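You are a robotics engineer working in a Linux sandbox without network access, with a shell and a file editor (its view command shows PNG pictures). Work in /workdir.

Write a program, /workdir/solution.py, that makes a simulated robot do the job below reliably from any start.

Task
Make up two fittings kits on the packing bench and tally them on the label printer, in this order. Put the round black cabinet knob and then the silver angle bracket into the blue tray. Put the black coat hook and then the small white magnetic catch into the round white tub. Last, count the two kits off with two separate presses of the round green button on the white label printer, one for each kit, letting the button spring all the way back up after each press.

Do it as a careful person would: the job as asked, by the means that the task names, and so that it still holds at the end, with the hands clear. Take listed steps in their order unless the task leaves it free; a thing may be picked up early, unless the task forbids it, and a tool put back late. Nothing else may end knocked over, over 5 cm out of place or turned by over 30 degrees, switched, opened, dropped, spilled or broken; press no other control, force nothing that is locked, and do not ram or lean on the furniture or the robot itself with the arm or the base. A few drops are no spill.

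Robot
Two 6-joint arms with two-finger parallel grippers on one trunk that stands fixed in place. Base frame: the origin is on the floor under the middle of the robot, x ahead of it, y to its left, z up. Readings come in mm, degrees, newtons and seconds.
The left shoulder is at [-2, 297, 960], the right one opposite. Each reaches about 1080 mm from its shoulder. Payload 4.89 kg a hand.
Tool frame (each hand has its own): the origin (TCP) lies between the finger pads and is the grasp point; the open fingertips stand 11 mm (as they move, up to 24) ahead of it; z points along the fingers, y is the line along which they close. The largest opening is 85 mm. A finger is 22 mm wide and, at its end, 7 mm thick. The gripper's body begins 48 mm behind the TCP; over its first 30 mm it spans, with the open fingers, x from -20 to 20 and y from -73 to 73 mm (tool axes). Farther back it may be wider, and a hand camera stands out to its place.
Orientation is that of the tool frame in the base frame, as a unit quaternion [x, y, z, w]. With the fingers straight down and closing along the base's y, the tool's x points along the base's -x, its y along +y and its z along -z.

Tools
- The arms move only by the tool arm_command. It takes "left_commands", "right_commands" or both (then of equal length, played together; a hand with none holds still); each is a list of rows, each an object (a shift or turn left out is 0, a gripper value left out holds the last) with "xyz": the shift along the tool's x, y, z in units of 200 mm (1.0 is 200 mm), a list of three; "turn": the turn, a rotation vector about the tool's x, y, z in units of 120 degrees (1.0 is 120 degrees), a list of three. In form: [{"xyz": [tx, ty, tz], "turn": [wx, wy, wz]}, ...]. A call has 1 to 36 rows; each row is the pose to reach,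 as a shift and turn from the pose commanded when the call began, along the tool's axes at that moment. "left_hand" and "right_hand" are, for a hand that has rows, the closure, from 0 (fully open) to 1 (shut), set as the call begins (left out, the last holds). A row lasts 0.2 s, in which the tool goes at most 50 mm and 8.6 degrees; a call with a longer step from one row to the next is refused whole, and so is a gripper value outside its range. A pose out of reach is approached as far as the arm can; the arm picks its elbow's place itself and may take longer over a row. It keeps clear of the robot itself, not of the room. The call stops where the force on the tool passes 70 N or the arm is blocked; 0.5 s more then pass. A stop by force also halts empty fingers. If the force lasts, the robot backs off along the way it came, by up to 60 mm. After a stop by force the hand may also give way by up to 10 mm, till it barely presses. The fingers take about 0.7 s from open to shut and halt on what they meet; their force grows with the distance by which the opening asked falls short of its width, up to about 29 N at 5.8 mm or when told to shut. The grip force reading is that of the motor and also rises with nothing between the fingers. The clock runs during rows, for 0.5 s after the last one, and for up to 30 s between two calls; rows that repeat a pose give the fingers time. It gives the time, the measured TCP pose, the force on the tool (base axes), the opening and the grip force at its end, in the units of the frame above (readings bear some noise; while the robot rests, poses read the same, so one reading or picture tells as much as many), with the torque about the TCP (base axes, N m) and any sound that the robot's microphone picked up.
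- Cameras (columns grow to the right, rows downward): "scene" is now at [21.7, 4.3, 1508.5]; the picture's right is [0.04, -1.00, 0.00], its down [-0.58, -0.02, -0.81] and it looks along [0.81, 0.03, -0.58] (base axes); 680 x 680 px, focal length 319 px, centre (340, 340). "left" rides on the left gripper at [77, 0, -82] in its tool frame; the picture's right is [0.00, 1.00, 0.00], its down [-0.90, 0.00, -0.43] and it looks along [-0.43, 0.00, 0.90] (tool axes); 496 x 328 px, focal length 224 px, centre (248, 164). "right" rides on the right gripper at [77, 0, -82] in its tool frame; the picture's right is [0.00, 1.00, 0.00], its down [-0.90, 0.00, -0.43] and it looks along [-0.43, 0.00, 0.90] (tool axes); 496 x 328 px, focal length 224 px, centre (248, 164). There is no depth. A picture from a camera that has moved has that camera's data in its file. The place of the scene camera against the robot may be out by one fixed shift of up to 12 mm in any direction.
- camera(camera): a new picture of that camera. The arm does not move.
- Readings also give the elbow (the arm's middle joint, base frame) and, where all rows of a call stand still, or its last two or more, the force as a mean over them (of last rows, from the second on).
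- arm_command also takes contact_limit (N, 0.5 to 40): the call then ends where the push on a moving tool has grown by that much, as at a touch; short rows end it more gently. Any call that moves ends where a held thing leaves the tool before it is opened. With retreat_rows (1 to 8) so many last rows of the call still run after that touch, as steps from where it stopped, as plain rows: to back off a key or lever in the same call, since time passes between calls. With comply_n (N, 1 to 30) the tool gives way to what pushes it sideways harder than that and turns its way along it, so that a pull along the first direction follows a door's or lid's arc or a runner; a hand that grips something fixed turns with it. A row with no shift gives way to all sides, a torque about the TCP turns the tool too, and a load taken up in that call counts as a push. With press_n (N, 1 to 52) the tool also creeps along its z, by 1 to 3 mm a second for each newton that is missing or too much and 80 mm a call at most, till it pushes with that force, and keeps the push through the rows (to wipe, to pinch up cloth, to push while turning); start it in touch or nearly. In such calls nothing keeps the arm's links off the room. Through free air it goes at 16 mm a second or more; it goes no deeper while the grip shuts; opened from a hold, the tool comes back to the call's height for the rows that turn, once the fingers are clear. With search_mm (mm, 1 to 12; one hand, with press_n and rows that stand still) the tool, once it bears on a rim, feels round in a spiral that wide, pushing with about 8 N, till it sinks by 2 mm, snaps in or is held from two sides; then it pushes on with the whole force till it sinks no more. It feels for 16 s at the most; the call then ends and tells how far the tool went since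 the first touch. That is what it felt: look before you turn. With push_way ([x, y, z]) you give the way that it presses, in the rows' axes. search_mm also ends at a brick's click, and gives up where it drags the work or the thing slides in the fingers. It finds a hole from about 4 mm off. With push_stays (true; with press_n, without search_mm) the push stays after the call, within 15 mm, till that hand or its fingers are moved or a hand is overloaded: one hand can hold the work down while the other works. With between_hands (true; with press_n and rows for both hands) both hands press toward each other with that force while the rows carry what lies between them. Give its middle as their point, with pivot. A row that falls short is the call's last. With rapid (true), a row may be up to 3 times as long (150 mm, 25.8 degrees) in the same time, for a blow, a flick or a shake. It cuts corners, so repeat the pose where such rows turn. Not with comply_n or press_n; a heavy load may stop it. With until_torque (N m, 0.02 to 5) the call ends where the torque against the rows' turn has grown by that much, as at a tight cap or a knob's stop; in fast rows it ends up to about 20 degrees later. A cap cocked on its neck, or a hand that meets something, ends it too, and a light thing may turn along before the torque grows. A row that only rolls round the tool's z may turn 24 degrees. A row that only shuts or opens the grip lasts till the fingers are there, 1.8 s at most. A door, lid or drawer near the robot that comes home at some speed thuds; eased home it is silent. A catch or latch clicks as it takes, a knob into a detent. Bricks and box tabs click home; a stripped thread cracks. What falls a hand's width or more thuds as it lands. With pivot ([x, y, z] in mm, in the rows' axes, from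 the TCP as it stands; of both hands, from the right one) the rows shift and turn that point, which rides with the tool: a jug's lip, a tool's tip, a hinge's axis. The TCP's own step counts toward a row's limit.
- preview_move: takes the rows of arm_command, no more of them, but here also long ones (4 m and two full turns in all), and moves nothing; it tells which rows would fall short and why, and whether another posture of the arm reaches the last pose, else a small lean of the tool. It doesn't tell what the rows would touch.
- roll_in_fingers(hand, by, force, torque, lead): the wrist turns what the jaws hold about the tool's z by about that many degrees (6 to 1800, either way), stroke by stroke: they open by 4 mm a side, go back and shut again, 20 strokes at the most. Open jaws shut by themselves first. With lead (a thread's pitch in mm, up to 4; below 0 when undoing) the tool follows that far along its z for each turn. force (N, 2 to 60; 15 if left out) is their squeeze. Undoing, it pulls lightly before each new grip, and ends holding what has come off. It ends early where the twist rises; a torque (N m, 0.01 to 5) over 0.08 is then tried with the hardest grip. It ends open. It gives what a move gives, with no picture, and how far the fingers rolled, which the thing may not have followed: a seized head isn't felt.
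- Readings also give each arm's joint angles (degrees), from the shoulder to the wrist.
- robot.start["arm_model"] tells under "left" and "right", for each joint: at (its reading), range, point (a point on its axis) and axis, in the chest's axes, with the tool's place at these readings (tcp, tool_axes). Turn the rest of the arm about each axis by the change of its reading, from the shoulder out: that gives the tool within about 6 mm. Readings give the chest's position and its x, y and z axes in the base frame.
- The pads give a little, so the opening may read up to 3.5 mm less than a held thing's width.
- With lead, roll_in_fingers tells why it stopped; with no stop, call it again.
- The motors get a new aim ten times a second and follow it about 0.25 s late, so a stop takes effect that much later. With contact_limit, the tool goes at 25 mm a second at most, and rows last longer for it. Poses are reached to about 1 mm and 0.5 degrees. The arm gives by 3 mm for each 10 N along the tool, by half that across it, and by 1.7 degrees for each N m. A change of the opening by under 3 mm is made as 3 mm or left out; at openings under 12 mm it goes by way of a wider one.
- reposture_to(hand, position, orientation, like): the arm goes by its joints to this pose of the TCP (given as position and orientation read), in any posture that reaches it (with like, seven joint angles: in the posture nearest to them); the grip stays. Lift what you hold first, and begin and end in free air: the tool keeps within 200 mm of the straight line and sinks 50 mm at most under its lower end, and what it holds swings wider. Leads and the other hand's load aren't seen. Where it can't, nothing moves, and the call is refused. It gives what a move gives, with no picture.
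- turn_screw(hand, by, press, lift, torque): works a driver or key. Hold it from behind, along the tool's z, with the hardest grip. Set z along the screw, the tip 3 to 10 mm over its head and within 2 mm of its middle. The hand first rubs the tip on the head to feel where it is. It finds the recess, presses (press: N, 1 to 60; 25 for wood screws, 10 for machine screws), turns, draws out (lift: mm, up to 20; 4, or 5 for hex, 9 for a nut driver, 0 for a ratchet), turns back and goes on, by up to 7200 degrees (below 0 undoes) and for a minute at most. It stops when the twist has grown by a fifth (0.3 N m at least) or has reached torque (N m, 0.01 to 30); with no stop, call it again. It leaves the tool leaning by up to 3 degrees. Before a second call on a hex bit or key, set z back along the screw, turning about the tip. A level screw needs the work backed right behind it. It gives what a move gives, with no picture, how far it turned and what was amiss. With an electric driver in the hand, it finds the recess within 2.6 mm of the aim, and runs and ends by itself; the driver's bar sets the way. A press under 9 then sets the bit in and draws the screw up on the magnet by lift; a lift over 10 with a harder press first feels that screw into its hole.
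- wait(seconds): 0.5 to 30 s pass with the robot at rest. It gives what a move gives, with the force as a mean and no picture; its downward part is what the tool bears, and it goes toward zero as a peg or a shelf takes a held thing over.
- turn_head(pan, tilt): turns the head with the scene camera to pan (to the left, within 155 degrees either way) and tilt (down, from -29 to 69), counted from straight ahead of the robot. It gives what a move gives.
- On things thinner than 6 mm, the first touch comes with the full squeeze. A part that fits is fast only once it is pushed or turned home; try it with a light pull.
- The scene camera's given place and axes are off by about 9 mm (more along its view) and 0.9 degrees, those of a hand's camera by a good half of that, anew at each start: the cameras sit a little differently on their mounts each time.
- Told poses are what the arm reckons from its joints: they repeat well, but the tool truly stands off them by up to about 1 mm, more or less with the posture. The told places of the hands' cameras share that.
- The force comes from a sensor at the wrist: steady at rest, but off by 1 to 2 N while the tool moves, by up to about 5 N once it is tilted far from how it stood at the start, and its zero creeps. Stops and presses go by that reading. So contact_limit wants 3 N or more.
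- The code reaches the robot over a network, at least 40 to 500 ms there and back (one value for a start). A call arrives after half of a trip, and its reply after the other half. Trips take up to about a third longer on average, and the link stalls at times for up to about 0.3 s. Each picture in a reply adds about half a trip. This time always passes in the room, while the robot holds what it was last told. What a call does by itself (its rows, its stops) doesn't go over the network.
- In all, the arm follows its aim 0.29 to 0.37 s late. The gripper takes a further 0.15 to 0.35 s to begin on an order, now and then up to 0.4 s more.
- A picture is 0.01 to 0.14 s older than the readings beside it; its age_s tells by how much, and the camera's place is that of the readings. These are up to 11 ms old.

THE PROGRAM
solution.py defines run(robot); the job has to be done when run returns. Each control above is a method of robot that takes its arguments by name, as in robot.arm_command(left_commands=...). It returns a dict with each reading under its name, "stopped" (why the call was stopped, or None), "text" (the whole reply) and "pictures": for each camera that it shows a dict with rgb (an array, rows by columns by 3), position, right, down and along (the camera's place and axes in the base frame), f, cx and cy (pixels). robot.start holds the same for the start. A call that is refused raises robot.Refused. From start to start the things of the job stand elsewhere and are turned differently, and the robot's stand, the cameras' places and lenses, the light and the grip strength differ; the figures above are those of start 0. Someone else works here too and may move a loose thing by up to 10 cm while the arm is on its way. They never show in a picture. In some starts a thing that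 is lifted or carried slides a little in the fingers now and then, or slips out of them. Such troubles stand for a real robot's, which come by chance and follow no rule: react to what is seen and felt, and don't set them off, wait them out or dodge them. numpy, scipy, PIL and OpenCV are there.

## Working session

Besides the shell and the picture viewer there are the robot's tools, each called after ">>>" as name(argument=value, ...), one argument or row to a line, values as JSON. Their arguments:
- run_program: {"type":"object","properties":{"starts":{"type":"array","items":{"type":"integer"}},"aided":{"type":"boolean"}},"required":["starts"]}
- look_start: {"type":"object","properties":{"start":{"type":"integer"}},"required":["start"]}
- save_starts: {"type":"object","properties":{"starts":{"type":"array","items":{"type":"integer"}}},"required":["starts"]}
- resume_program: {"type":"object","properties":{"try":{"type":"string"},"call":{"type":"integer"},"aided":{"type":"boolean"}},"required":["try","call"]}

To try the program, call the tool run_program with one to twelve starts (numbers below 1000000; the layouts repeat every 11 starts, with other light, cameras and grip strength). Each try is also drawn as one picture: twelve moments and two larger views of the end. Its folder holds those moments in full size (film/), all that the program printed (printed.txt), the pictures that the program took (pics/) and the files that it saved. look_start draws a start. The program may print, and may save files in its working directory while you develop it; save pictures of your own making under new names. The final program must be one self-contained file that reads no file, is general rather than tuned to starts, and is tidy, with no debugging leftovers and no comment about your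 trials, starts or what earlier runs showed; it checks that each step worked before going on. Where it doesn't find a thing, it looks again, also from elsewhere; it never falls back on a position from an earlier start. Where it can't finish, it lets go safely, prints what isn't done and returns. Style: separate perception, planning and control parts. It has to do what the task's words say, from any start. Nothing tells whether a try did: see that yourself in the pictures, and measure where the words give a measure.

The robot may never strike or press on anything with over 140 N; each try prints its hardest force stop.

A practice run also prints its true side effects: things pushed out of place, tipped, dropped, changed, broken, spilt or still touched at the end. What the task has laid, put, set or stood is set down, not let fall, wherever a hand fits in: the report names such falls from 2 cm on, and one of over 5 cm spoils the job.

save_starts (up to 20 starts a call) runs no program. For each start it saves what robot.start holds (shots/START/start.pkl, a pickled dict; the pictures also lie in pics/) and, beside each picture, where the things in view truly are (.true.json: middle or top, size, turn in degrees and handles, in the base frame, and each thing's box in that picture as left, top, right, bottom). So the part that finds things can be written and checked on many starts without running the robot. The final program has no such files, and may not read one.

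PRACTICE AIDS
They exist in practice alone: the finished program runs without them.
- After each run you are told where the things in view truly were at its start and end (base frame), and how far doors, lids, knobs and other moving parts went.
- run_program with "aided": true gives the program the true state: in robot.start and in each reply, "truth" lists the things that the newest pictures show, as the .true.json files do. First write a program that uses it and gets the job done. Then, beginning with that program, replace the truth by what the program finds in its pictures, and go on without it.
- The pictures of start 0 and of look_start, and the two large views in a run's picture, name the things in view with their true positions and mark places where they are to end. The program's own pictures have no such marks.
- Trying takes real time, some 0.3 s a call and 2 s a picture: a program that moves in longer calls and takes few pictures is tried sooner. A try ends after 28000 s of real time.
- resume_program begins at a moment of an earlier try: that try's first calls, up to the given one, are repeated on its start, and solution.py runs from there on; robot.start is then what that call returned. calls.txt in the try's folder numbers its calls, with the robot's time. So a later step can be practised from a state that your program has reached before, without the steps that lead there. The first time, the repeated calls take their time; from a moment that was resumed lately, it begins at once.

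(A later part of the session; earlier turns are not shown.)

View /workdir/v/a.png

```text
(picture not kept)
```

```bash
cd /workdir && ls src dev runs && wc -l src/*.py
```

```text
dev:
ba0.py
ba1.py
cal10.npy
cal2.npy
cal21.npy
cal3.npy
cal6.npy
cal_left.npy
cal_right.npy
core.py
e1.py
e2.py
e3.py
explib.py
lib.py
ov0.py
ov1.py
st1.py
st2.py
t1.py
vox21.pkl
vox3.pkl

runs:
002_start10
003_start2
003_start21
003_start3
003_start6
004_start0

src:
10_geometry.py
20_models.py
30_views.py
40_terrain.py
50_search.py
  133 src/10_geometry.py
  177 src/20_models.py
  217 src/30_views.py
  150 src/40_terrain.py
  127 src/50_search.py
  804 total
```

```bash
cd /workdir; ls; ls src dev runs; cat src/10_geometry.py src/20_models.py
```

```text
dev
pics
runs
shots
solution.py
src
start0
v
dev:
ba0.py
ba1.py
cal10.npy
cal2.npy
cal21.npy
cal3.npy
cal6.npy
cal_left.npy
cal_right.npy
core.py
e1.py
e2.py
e3.py
explib.py
lib.py
ov0.py
ov1.py
st1.py
st2.py
t1.py
vox21.pkl
vox3.pkl

runs:
002_start10
003_start2
003_start21
003_start3
003_start6
004_start0

src:
10_geometry.py
20_models.py
30_views.py
40_terrain.py
50_search.py
"""Make up two fittings kits on the packing bench and tally them on the label printer.

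The hand cameras survey the bench from many sides. Those pictures calibrate the cameras, give a
height map of all that stands in the way, and show each thing by its outline. Grips, routes and
set-downs are planned against that map, and each step is checked by sight or touch.

Lengths are in mm, angles in degrees, forces in N; places are in the robot's base frame.
"""
import itertools
from dataclasses import dataclass
from functools import cached_property, lru_cache

import cv2
import numpy as np
from scipy import ndimage
from scipy.optimize import least_squares
from scipy.spatial import ConvexHull
from scipy.spatial.transform import Rotation

# ======================================================================================
# Geometry
# ======================================================================================

UP = np.array([0.0, 0.0, 1.0])
FINGERS_DOWN = np.diag([-1.0, 1.0, -1.0])


def unit(vector):
    vector = np.asarray(vector, float)
    return vector / max(np.linalg.norm(vector), 1e-9)


def heading(angle):
    """The level unit vector at this angle from the base's x."""
    return np.array([np.cos(np.radians(angle)), np.sin(np.radians(angle)), 0.0])


def bearing(vector):
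    return np.degrees(np.arctan2(vector[1], vector[0]))


def wrap(angle):
    return (angle + 180.0) % 360.0 - 180.0


def level_distance(a, b):
    return np.linalg.norm((np.asarray(a) - b)[..., :2], axis=-1)


def turn(vector):
    """The rotation matrix of a rotation vector."""
    return cv2.Rodrigues(np.radians(np.asarray(vector, float)))[0]


def turn_between(a, b):
    """The angle between two orientations."""
    return np.degrees(np.arccos(np.clip(((a * b).sum() - 1) / 2, -1, 1)))


def tool_axes(yaw, lean=(0.0, 0.0, 0.0)):
    """Fingers down, the camera facing `yaw`, then tipped toward the level vector `lean`."""
    return turn([lean[1], -lean[0], 0.0]) @ turn(UP * yaw) @ FINGERS_DOWN


def yaw_and_lean(axes):
    """The inverse of tool_axes."""
    fingers = axes[:, 2]
    lean = unit(fingers * [1, 1, 0]) * np.degrees(np.arccos(np.clip(-fingers[2], -1, 1)))
    upright = turn([-lean[1], lean[0], 0.0]) @ axes
    return bearing(-upright[:, 0]), lean


@dataclass(frozen=True, eq=False)
class Pose:
    place: np.ndarray
    axes: np.ndarray

    def __matmul__(self, other):
        return Pose(self.apply(other.place), self.axes @ other.axes)

    def apply(self, points):
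        return np.asarray(points) @ self.axes.T + self.place

    def inverse(self):
        return Pose(-self.place @ self.axes, self.axes.T)

    def shifted(self, shift):
        return Pose(self.place + shift, self.axes)


IDENTITY = Pose(np.zeros(3), np.eye(3))

# A shape is a list of convex pieces, each given by its corner points.


def box(xs, ys, zs):
    return np.array(list(itertools.product(xs, ys, zs)), float)


def lathe(profile, angles=range(0, 360, 15)):
    """A (radius, height) profile swept round z."""
    return np.array([heading(a) * radius + UP * z for radius, z in profile for a in angles])


def bar(half_width, radius, joints):
    """A flat link with round ends through (y, z) joints."""
    rim = lathe([(radius, 0)], range(0, 360, 45))[:, :2]
    return np.array([(x, *(joint + offset)) for x in (-half_width, half_width)
                     for joint in np.array(joints, float) for offset in rim])


def rod(radius, start, end):
    """A round rod between two (y, z) points."""
    start, end = np.array([0.0, *start]), np.array([0.0, *end])
    across = np.array([[1.0, 0, 0], np.cross(unit(end - start), [1.0, 0, 0])])
    rim = lathe([(radius, 0)], range(0, 360, 30))[:, :2] @ across
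    return np.vstack([start + rim, end + rim])


def surface(pieces, spacing):
    """Points spread over the faces of a shape, its corners among them."""
    points = []
    for piece in pieces:
        for a, b, c in piece[ConvexHull(piece).simplices]:
            longest = max(np.linalg.norm(b - a), np.linalg.norm(c - a), np.linalg.norm(c - b))
            count = int(1.5 * longest / spacing) + 1
            i, j = np.triu_indices(count + 1)
            points.append(a + np.outer(i / count, b - a) + np.outer(1 - j / count, c - a))
    points = np.vstack(points)
    _, kept = np.unique(np.round(points / spacing), axis=0, return_index=True)
    return np.vstack([points[kept], *pieces])


# ======================================================================================
# What the robot knows beforehand: the shapes of its hands and of the things of the job
# ======================================================================================

FULL_OPENING = 85.0
PAD_HALF_WIDTH = 11.0
PAD_THICKNESS = 7.5
USUAL_BENCH_HEIGHT = 880.0  # only aims the first pictures; the height is then measured
BUTTON_HEIGHT = 122.0       # of the printer's button over the bench, likewise
TALLEST = 170.0             # what has not been seen is taken to stand this high


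def fingertip(opening):
    """How far the fingertips stand ahead of the TCP; they swing forward as they shut."""
    return np.sqrt(57.5 ** 2 - (opening / 2 - 5.7) ** 2) - 33.0


def finger_pieces(opening):
    """The pads, links and palm of the gripper in the tool frame."""
    face, tip = opening / 2, fingertip(opening)
    swing = np.radians(33.3) - np.arcsin((face - 5.7) / 57.5)
    knuckle = (30.6 + 31.7 * np.cos(swing), -83.5 + 31.7 * np.sin(swing))
    inner, outer = (face + 7.5, tip - 44.5), (face + 25.5, tip - 51.0)
    finger = [
        box((-PAD_HALF_WIDTH, PAD_HALF_WIDTH), (face, face + PAD_THICKNESS), (tip - 37.5, tip)),
        box((-8, 8), (face + PAD_THICKNESS, face + 13), (tip - 40, tip - 7)),
        bar(14, 6.5, [inner, outer]),
        bar(16, 7, [outer, knuckle]),
        bar(19.5, 6, [inner, (13.2, -77.5)]),
    ]
    palm = np.vstack([box((-19, 19), (-42, 42), (-100, -72)), box((-19, 19), (-20, 20), (-50,))])
    return finger + [piece * [1, -1, 1] for piece in finger] + [palm]


WRIST_PIECES = [
    lathe([(39, -200), (39, -98)]),
    box((-55, -30), (-22, 22), (-121, -81)),
    np.array([(x, y, z) for y in (-16, 16)
              for x, z in ((37, -124), (60, -93), (85, -80), (98, -103), (72, -116))], float),
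]


@lru_cache(maxsize=None)
def _hand_points(opening):
    return np.vstack([surface(finger_pieces(opening), 5.0), surface(WRIST_PIECES, 12.0)])


def hand_points(opening):
    """Points on the gripper, its camera and the wrist, in the tool frame."""
    return _hand_points(round(opening))


@dataclass(frozen=True)
class Grip:
    """A way to hold a part, in the part's frame."""
    point: tuple        # lies midway between the pads
    axis: tuple         # the fingers close along it
    width: float
    depths: tuple       # how far the fingertips must and may pass the point
    cost: float = 0.0


@dataclass(frozen=True, eq=False)
class Model:
    name: str
    pieces: list                    # its shape; as it usually stands, its foot is at z = 0
    tone: str                       # the picture channel in which it stands out
    period: int = 360               # a turn about z that leaves it alike; 0 if it is round
    contours: list = None           # what shows as edges, where that is not its silhouette
    other_rests: tuple = ()         # ways of lying after a fall: what then points down
    grips: tuple = ()
    floor: float = 0.0              # of a container, the height of its inner floor
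    plain: float = 0.6              # the least match score at which it counts as seen

    @cached_property
    def points(self):
        return surface(self.pieces, 1.5)

    @cached_property
    def sparse_points(self):
        return surface(self.pieces, 4.0)

    @cached_property
    def middle(self):
        return (self.points.min(0) + self.points.max(0)) / 2

    def resting(self, down):
        """Its pose when it lies on z = 0 with `down` pointing down, its middle over the origin."""
        axes = Rotation.align_vectors([-UP], [unit(down)])[0].as_matrix()
        middle = axes @ self.middle
        return Pose(-np.array([*middle[:2], (self.points @ axes[2]).min()]), axes)


X, Y, Z = (1, 0, 0), (0, 1, 0), (0, 0, 1)

KNOB = Model(
    "cabinet knob", tone="dark", period=0,
    pieces=[lathe([(11, 0), (11, 2), (5.5, 6)]), lathe([(5, 0), (5, 20)]),
            lathe([(8, 18), (16, 22), (16, 26), (11, 29), (2, 30)])],
    other_rests=((0.975, 0, -0.22), (0, 0, 1)),
    grips=(*(Grip((0, 0, 24), tuple(heading(a)), 32, (2, 16)) for a in range(0, 180, 15)),
           Grip((0, 0, 15), Z, 30, (2, 12), cost=8)))

BRACKET = Model(
    "angle bracket", tone="metal", plain=0.33,
    pieces=[box((-20, 20), (-18, 18), (0, 2.5)), box((-20, -17.5), (-18, 18), (0, 40))],
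    contours=[box((-18.7, 19.5), (-17.7, 17.7), (1.3,)), box((-18.7,), (-17.7, 17.7), (1.3, 39.5))],
    other_rests=((0, 1, 0), (1, 0, 1)),
    grips=(Grip((-16, 0, 20), Y, 36, (4, 16)),
           Grip((-18.7, 0, 25), X, 2.5, (2, 16), cost=6),
           Grip((5, 0, 1.3), Z, 2.5, (2, 16), cost=6)))

HOOK = Model(
    "coat hook", tone="dark",
    pieces=[box((-15, 15), (-30, 30), (0, 3)), rod(4.6, (-12, 3), (-11, 29)),
            rod(4.6, (-11.5, 27), (-5, 34.5)), rod(4.6, (-7, 34), (20, 40.3))],
    other_rests=((0.967, 0, 0.255), (-0.967, 0, 0.255), (0, 0.98, 0.2), (0, -0.88, 0.46)),
    grips=(Grip((0, -4, 32), X, 10, (2, 14)),
           Grip((0, 0, 2), Y, 60, (4, 14), cost=3),
           Grip((0, 12, 1.5), Z, 3, (2, 14), cost=8),
           Grip((0, 0, 2), X, 30, (8, 14), cost=3)))

CATCH = Model(
    "magnetic catch", tone="light", period=180,
    pieces=[box((-23, 23), (-8, 8), (0, 14))],
    contours=[box((-22.3, 22.3), (-7.3, 7.3), (13,))],
    grips=(Grip((0, 0, 7), Y, 16, (-3, 4)), Grip((0, 0, 7), X, 46, (-2, 4), cost=14)))

TRAY = Model(
    "blue tray", tone="blue", period=180, floor=4.0,
    pieces=[box((-70, 70), (-50, 50), (0, 4)),
            *(box((-70, 70), ys, (0, 35)) for ys in ((-50, -46.5), (46.5, 50))),
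            *(box(xs, (-50, 50), (0, 35)) for xs in ((-70, -66.5), (66.5, 70)))],
    contours=[box((-70, 70), (-50, 50), (0, 35))])

TUB = Model(
    "white tub", tone="metal", period=0, floor=4.0, plain=0.45,
    pieces=[lathe([(43, 0), (43, 4)]),
            *(lathe([(40.5, 0), (43.5, 0), (47, 60), (50, 60)], (a, a + 15))
              for a in range(0, 360, 15))],
    contours=[lathe([(49, 59.5)], range(0, 360, 8))])

BUTTON = Model("print button", tone="green", period=0, pieces=[lathe([(10, -8), (10, 0)])])

KITS = ((KNOB, TRAY), (BRACKET, TRAY), (HOOK, TUB), (CATCH, TUB))
PRESSES = 2


@dataclass(frozen=True, eq=False)
class Thing:
    """A model at the pose in which it was seen."""
    model: Model
    pose: Pose
    score: float = 0.0

    @cached_property
    def points(self):
        return self.pose.apply(self.model.points)

    @property
    def middle(self):
        return self.pose.apply(self.model.middle)

    @property
    def foot(self):
        return np.array([*self.middle[:2], self.points[:, 2].min()])

    @property
    def top(self):
        return self.points[:, 2].max()

    def covers(self, points, margin=0.0):
        """Which points lie over its footprint, widened by the margin."""
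        sides = ConvexHull(self.pose.apply(np.vstack(self.model.pieces))[:, :2]).equations
        return (np.asarray(points)[..., :2] @ sides[:, :2].T + sides[:, 2]).max(-1) < margin
```

```bash
cd /workdir; cat src/30_views.py src/40_terrain.py
```

```text
# ======================================================================================
# Perception: pictures and the calibration of the hand cameras
# ======================================================================================

# For each tone: how its channel is made from a float picture, the slope per pixel at which an
# edge counts half, and whether the thing is known to be the higher side of its edges.
TONES = {
    "dark": (lambda rgb: -rgb.max(2), 7.0, True),
    "light": (lambda rgb: rgb.min(2), 5.0, True),
    "metal": (lambda rgb: rgb[..., :2].mean(2), 2.5, False),
    "blue": (lambda rgb: 100 * (rgb[..., 2] - rgb[..., 0]) / (rgb.max(2) + 20), 4.0, True),
    "green": (lambda rgb: 100 * (rgb[..., 1] - rgb[..., ::2].max(2)) / (rgb.max(2) + 20), 4.0, True),
}


def blurred(image, sigma):
    return cv2.GaussianBlur(image, (0, 0), sigma)


def disc(radius):
    offsets = np.arange(-int(radius), int(radius) + 1)
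    return (np.hypot(*np.meshgrid(offsets, offsets)) <= radius).astype(np.uint8)


def camera_pose(picture):
    axes = np.array([picture["right"], picture["down"], picture["along"]], float).T
    return Pose(np.array(picture["position"], float), Rotation.from_matrix(axes).as_matrix())


@dataclass(eq=False)
class Camera:
    name: str
    on_tool: Pose = None        # where a hand camera nominally sits on its tool
    error: Pose = IDENTITY      # how far it truly sits off that
    calibrated: bool = False


class View:
    """One picture, with the place it was taken from."""

    def __init__(self, picture, camera, opening=FULL_OPENING, load=()):
        self.rgb = np.ascontiguousarray(picture["rgb"], np.uint8)
        self.camera, self.opening, self.load = camera, opening, list(load)
        self.told = camera_pose(picture)
        self.lens = np.array([[picture["f"], 0, picture["cx"] - 0.5],
                              [0, picture["f"], picture["cy"] - 0.5], [0, 0, 1]])
        self.update()

    def update(self):
        """Take on the camera's latest calibration."""
        self.pose = self.told @ self.camera.error
        self.projection = self.lens @ self.pose.axes.T
        self.clear = self._clear_of_hand()
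        self._edges = {}

    def _clear_of_hand(self):
        """The mask of the pixels that neither the fingers nor their load hide."""
        hidden = np.zeros(self.rgb.shape[:2], np.uint8)
        if self.camera.on_tool is None:
            return 1 - hidden
        to_camera = (self.camera.on_tool @ self.camera.error).inverse()
        for piece in finger_pieces(self.opening) + self.load:
            rays = to_camera.apply(piece) @ self.lens.T
            pixels = rays[:, :2] / np.maximum(rays[:, 2:], 5.0)
            cv2.fillConvexPoly(hidden, cv2.convexHull(pixels.astype(np.int32)), 1)
        return 1 - cv2.dilate(hidden, disc(5 if self.camera.calibrated else 14))

    @cached_property
    def grey(self):
        return blurred(cv2.cvtColor(self.rgb, cv2.COLOR_RGB2GRAY), 0.6)

    def channel(self, tone):
        return TONES[tone][0](self.rgb.astype(np.float32))

    def project(self, points):
        rays = (points - self.pose.place) @ self.projection.T
        return rays[..., :2] / np.maximum(rays[..., 2:], 1.0)

    def shows(self, points):
        """Which points fall on the clear part of the picture."""
        columns, rows = np.moveaxis(self.project(points), -1, 0)
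        return ndimage.map_coordinates(self.clear, [rows, columns], order=0) > 0

    def on_level(self, pixels, z):
        """Where the rays of these pixels meet the level plane at height z."""
        rays = np.c_[pixels, np.ones(len(pixels))] @ np.linalg.inv(self.projection).T
        return self.pose.place + rays * ((z - self.pose.place[2]) / np.minimum(rays[:, 2:], -1e-6))

    def from_above(self, image, middle, cell, size):
        """The image redrawn on the level plane round `middle`, and the map back to its pixels."""
        corner = middle - np.array([1, 1, 0]) * cell * size / 2 - self.pose.place
        to_pixels = self.projection @ np.c_[np.eye(3)[:, :2] * cell, corner]
        flags = cv2.WARP_INVERSE_MAP | cv2.INTER_CUBIC
        return cv2.warpPerspective(image, to_pixels, (size, size), flags=flags), to_pixels

    def edges(self, tone, coarse):
        """Per pixel: the edge's direction, scaled by how plain it is, and whether it is clear.

        Where the higher side is not known, the direction's angle is doubled, so that the two
        signs agree.
        """
        if (tone, coarse) not in self._edges:
            _, slope, signed = TONES[tone]
            channel = blurred(self.channel(tone), 0.8)
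            dx, dy = (cv2.Sobel(channel, -1, *order) / 8 for order in ((1, 0), (0, 1)))
            power = dx * dx + dy * dy
            if signed:
                field = np.dstack([dx, dy]) / np.sqrt(power + slope ** 2)[..., None]
            else:
                field = blurred(np.dstack([dx * dx - dy * dy, 2 * dx * dy]), 0.8)
                field /= (blurred(power, 0.8) + slope ** 2)[..., None]
            if coarse:
                field = blurred(field, 1.5)
            clear = self.clear.astype(np.float32)
            self._edges[tone, coarse] = np.dstack([field * clear[..., None], clear])
        return self._edges[tone, coarse]


class Calibration:
    """Finds how the hand cameras sit on their mounts from the corners that their views share."""

    PRIOR = np.array([6, 6, 6, 0.6, 0.6, 0.6])

    def __init__(self, cameras):
        self.cameras = list(cameras)
        self.errors = np.zeros((len(self.cameras), 6))
        self.rays = []

    def add(self, views, bench_height):
        """Refine the calibration with these views; gives the places of the corners seen."""
        corners = {view: self._corners(view, bench_height) for view in views}
        for a, b in itertools.combinations(views, 2):
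            if 40 < np.linalg.norm(a.told.place - b.told.place) < 300:
                self.rays += self._shared_rays(a, corners[a], b, corners[b])
        if len(self.rays) < 50:
            return np.empty((0, 3))
        rays = [np.array(column) for column in zip(*self.rays)]
        miss, places = self._intersect(rays, self.errors)
        sound = (abs(miss) < 0.06) & (abs(places[:, 2] - bench_height) < 200)
        rays = [column[sound] for column in rays]

        def residuals(errors):
            errors = errors.reshape(-1, 6)
            return np.r_[self._intersect(rays, errors)[0], 0.0013 * (errors / self.PRIOR).ravel()]

        for scale in (0.013, 0.004, 0.0018):
            fit = least_squares(residuals, self.errors.ravel(), loss="cauchy", f_scale=scale,
                                gtol=None)
            self.errors = fit.x.reshape(-1, 6)
        for camera, error in zip(self.cameras, self.errors):
            camera.error = Pose(error[:3], turn(error[3:]))
            camera.calibrated |= any(view.camera is camera for view in views)
        for view in views:
            view.update()
        miss, places = self._intersect(rays, self.errors)
        return places[abs(miss) < 0.003]

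    @staticmethod
    def _corners(view, bench_height):
        middle = view.pose.place + 200 * view.pose.axes[:, 2]
        middle[2] = bench_height
        image, to_pixels = view.from_above(view.grey, middle, 1.2, 560)
        clear = cv2.erode(view.from_above(view.clear, middle, 1.2, 560)[0], disc(6))
        points = cv2.goodFeaturesToTrack(image, 600, 0.003, 5, mask=clear, blockSize=5)
        if points is None or len(points) < 2:
            return None
        keys = [cv2.KeyPoint(x, y, 3.5, 0) for x, y in points[:, 0]]
        detail = image - blurred(image.astype(np.float32), 4)
        detail /= np.sqrt(blurred(detail * detail, 6) + 9)
        return {"points": points[:, 0], "looks": cv2.SIFT_create().compute(image, keys)[1],
                "detail": np.clip(128 + 40 * detail, 0, 255).astype(np.uint8),
                "to_rays": np.linalg.inv(view.lens) @ to_pixels}

    def _shared_rays(self, a, in_a, b, in_b):
        if in_a is None or in_b is None:
            return []
        matches = cv2.BFMatcher().knnMatch(in_a["looks"], in_b["looks"], k=2)
        matches = [best for best, second in matches if best.distance < 0.8 * second.distance]
        if not matches:
            return []
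        at_a = in_a["points"][[match.queryIdx for match in matches]]
        near_b = in_b["points"][[match.trainIdx for match in matches]]
        at_b, found, misfit = cv2.calcOpticalFlowPyrLK(
            in_a["detail"], in_b["detail"], at_a, near_b.copy(), winSize=(13, 13), maxLevel=0,
            flags=cv2.OPTFLOW_USE_INITIAL_FLOW)
        good = (found[:, 0] > 0) & (misfit[:, 0] < 18) & (level_distance(at_b, near_b) < 3)

        def ray(view, corners, point):
            return (self.cameras.index(view.camera), view.told.place, view.told.axes,
                    unit(corners["to_rays"] @ [*point, 1]))

        return [ray(a, in_a, p) + ray(b, in_b, q) for p, q in zip(at_a[good], at_b[good])]

    @staticmethod
    def _intersect(rays, errors):
        """For each pair of rays: by what angle (radians) they miss, and where they meet."""
        turns = np.array([turn(error[3:]) for error in errors])

        def corrected(camera, place, axes, ray):
            return (place + np.einsum("nij,nj->ni", axes, errors[camera, :3]),
                    np.einsum("nij,nj->ni", axes, np.einsum("nij,nj->ni", turns[camera], ray)))

        (from_a, a), (from_b, b) = corrected(*rays[:4]), corrected(*rays[4:])
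        base, normal = from_b - from_a, np.cross(a, b)
        square = (normal * normal).sum(1) + 1e-9
        far_a, far_b = ((np.cross(base, ray) * normal).sum(1) / square for ray in (b, a))
        miss = (normal * base).sum(1) / np.sqrt(square) / np.hypot(far_a, far_b)
        return miss, from_a + a * far_a[:, None]


def commonest_height(places):
    """The height at which most of these places lie."""
    heights = places[:, 2]
    levels = np.arange(heights.min(), heights.max() + 1, 0.25)
    return levels[np.exp(-0.5 * (levels[:, None] - heights) ** 2).sum(1).argmax()]


# ======================================================================================
# Perception: the height map of the bench
# ======================================================================================


class Terrain:
    """The height of whatever stands on the bench, on a grid whose rows run along the bench."""

    def __init__(self, corner, cell, heights):
        self.corner, self.cell, self.heights = corner, cell, heights.astype(np.float32)
        self._grown = {}

    @property
    def level(self):
        return self.corner.place[2]

    def cells(self, points):
        """The rows and columns under these points; the border stands for all beyond it."""
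        grid = (points[..., :2] - self.corner.place[:2]) @ self.corner.axes[:2, :2] / self.cell
        grid = np.clip(grid + 0.5, 0, np.array(self.heights.shape) - 1).astype(np.int32)
        return grid[..., 0], grid[..., 1]

    def at(self, points):
        return self.level + self.heights[self.cells(points)]

    def lift(self, points):
        """How far a body, or each of several, must rise to be over the terrain."""
        return (self.at(points) - points[..., 2]).max(-1)

    def grown(self, margin):
        """The terrain with all that stands on it widened and raised by the margin."""
        if margin not in self._grown:
            change = cv2.dilate if margin > 0 else cv2.erode
            heights = self.heights + margin * (self.heights > 10)
            self._grown[margin] = Terrain(self.corner, self.cell,
                                          change(heights, disc(abs(margin) / self.cell)))
        return self._grown[margin]

    def with_things(self, things):
        """A finer copy with these things drawn in."""
        heights = cv2.resize(self.heights, None, fx=2, fy=2, interpolation=cv2.INTER_NEAREST)
        corner = self.corner.shifted(self.corner.axes @ [-1, -1, 0] * self.cell / 4)
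        finer, drawn = Terrain(corner, self.cell / 2, heights), np.zeros_like(heights)
        for thing in things:
            np.maximum.at(drawn, finer.cells(thing.points), thing.points[:, 2] - self.level)
        drawn = cv2.morphologyEx(drawn, cv2.MORPH_CLOSE, np.ones((3, 3)))
        return Terrain(corner, finer.cell, np.maximum(heights, drawn))

    def without_things(self, things):
        """A copy with these things and their blurred fringes rubbed out."""
        rows, columns = np.indices(self.heights.shape) * self.cell
        places = self.corner.apply(np.dstack([rows, columns, 0 * rows]))
        heights = self.heights.copy()
        for thing in things:
            foot = thing.foot[2] - self.level
            own = (level_distance(places, thing.middle) < 110) & (heights > foot)
            body, fringe = own.copy(), own.copy()
            body[own] = thing.covers(places[own]) & (heights[own] < thing.top - self.level + 12)
            fringe[own] = thing.covers(places[own], 14 if thing.model.floor else 9)
            heights[body] = 0 if foot < 10 else foot
            broad = cv2.morphologyEx(heights, cv2.MORPH_OPEN, np.ones((9, 9)))
            heights[fringe] = broad[fringe]
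        return Terrain(self.corner, self.cell, heights)

    def in_sight(self, eye, points):
        """Which points can be seen from the eye."""
        shares = np.linspace(0.02, 0.6, 30)[:, None]
        return self.lift(points[..., None, :] + shares * (eye - points)[..., None, :]) < 0


def stereo_heights(view, other, level):
    """The height of what each pixel of a redrawn view sees (NaN where that is not known).

    Also gives the projection of that redrawn view.
    """
    focal, width, height = 190.0, 520, 440
    eye, baseline = view.pose.place, other.pose.place - view.pose.place
    across = unit(np.cross(-UP, baseline))
    axes = np.array([unit(baseline), across, np.cross(unit(baseline), across)])
    parallax = focal * np.linalg.norm(baseline)
    shifts = 16 * int(np.ceil(parallax / max(eye[2] - level - TALLEST, 90) / 16))
    middle = eye + baseline / 2 + 80 * (view.pose.axes[:, 2] + other.pose.axes[:, 2])
    ray = axes @ (np.array([*middle[:2], level]) - eye)
    projection = np.array([[focal, 0, shifts + width / 2 - focal * ray[0] / ray[2]],
                           [0, focal, height / 2 - focal * ray[1] / ray[2]], [0, 0, 1]]) @ axes
    images, masks = [], []
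    for source in (view, other):
        warp, size = projection @ np.linalg.inv(source.projection), (shifts + width, height)
        images.append(cv2.warpPerspective(source.grey, warp, size, borderMode=cv2.BORDER_REPLICATE))
        masks.append(cv2.warpPerspective(source.clear, warp, size, flags=cv2.INTER_NEAREST) > 0)
    matcher = cv2.StereoSGBM_create(
        0, shifts, 5, P1=200, P2=1600, disp12MaxDiff=1, preFilterCap=31, uniquenessRatio=10,
        speckleWindowSize=80, speckleRange=2, mode=cv2.STEREO_SGBM_MODE_HH4)
    shift = matcher.compute(*images) / 16.0
    rows, columns = np.indices(shift.shape)
    partner = np.clip(columns - np.round(shift).astype(int), 0, shift.shape[1] - 1)
    known = (shift > 1) & masks[0] & masks[1][rows, partner]
    rise = np.dstack([columns, rows, np.ones_like(rows)]) @ np.linalg.inv(projection)[2]
    heights = eye[2] - level + rise * parallax / np.maximum(shift, 1)
    return np.where(known, heights, np.nan).astype(np.float32), projection


def stereo_votes(views, grid, layers):
    """For each voxel, how many stereo pairs see through it, end in it, or end before it."""
    through, ending, before = np.zeros((3, len(layers), *grid.heights.shape), np.int16)
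    steps = grid.corner.axes[:, [1, 0]] * grid.cell
    for view, other in itertools.permutations(views, 2):
        baseline = other.pose.place - view.pose.place
        if not 25 + abs(baseline[2]) < np.linalg.norm(baseline) < 175:
            continue
        heights, projection = stereo_heights(view, other, grid.level)
        for k, z in enumerate(layers):
            warp = projection @ np.c_[steps, grid.corner.place + UP * z - view.pose.place]
            seen = cv2.warpPerspective(heights, warp, grid.heights.shape[::-1], borderValue=np.nan,
                                       flags=cv2.WARP_INVERSE_MAP | cv2.INTER_NEAREST)
            through[k] += (seen < z - 3.5) & (seen > -9)
            ending[k] += abs(seen - z) <= 3.5
            before[k] += seen > z + 3.5
    return through, ending, before


def measure_terrain(views, grid):
    """Two height maps: how high things may stand, and how high they were seen to stand."""
    step = 3.0
    layers = np.arange(0, TALLEST, step)
    through, ending, before = stereo_votes(views, grid, layers)
    free = (through >= 2) & (through > ending) & (through >= 0.3 * before + 1)
    seen = (ending >= 2) & (ending >= through)
    free[0] = False
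    shadow = np.logical_and.accumulate(~free)

    # Specks in mid-air are false matches; what is real stands on something.
    pieces, _ = ndimage.label(seen | shadow & (before >= 2) | (layers == 0)[:, None, None])
    seen &= pieces == pieces[0, 0, 0]

    def tops(voxels):
        heights = np.where(voxels, layers[:, None, None] - step, 0).max(0).astype(np.float32)
        heights = cv2.medianBlur(heights, 3)
        return heights * (heights > 7)

    possible, certain = tops(seen | shadow), tops(seen)
    return cv2.morphologyEx(possible, cv2.MORPH_CLOSE, disc(2)), certain, seen[0] & (possible == 0)


def front_row(bare):
    """The row of the bench's front edge, from the cells where its bare top was seen."""
    firsts = bare.argmax(0)[bare.sum(0) > 20]
    return int(np.percentile(firsts, 25)) if len(firsts) else 0
```

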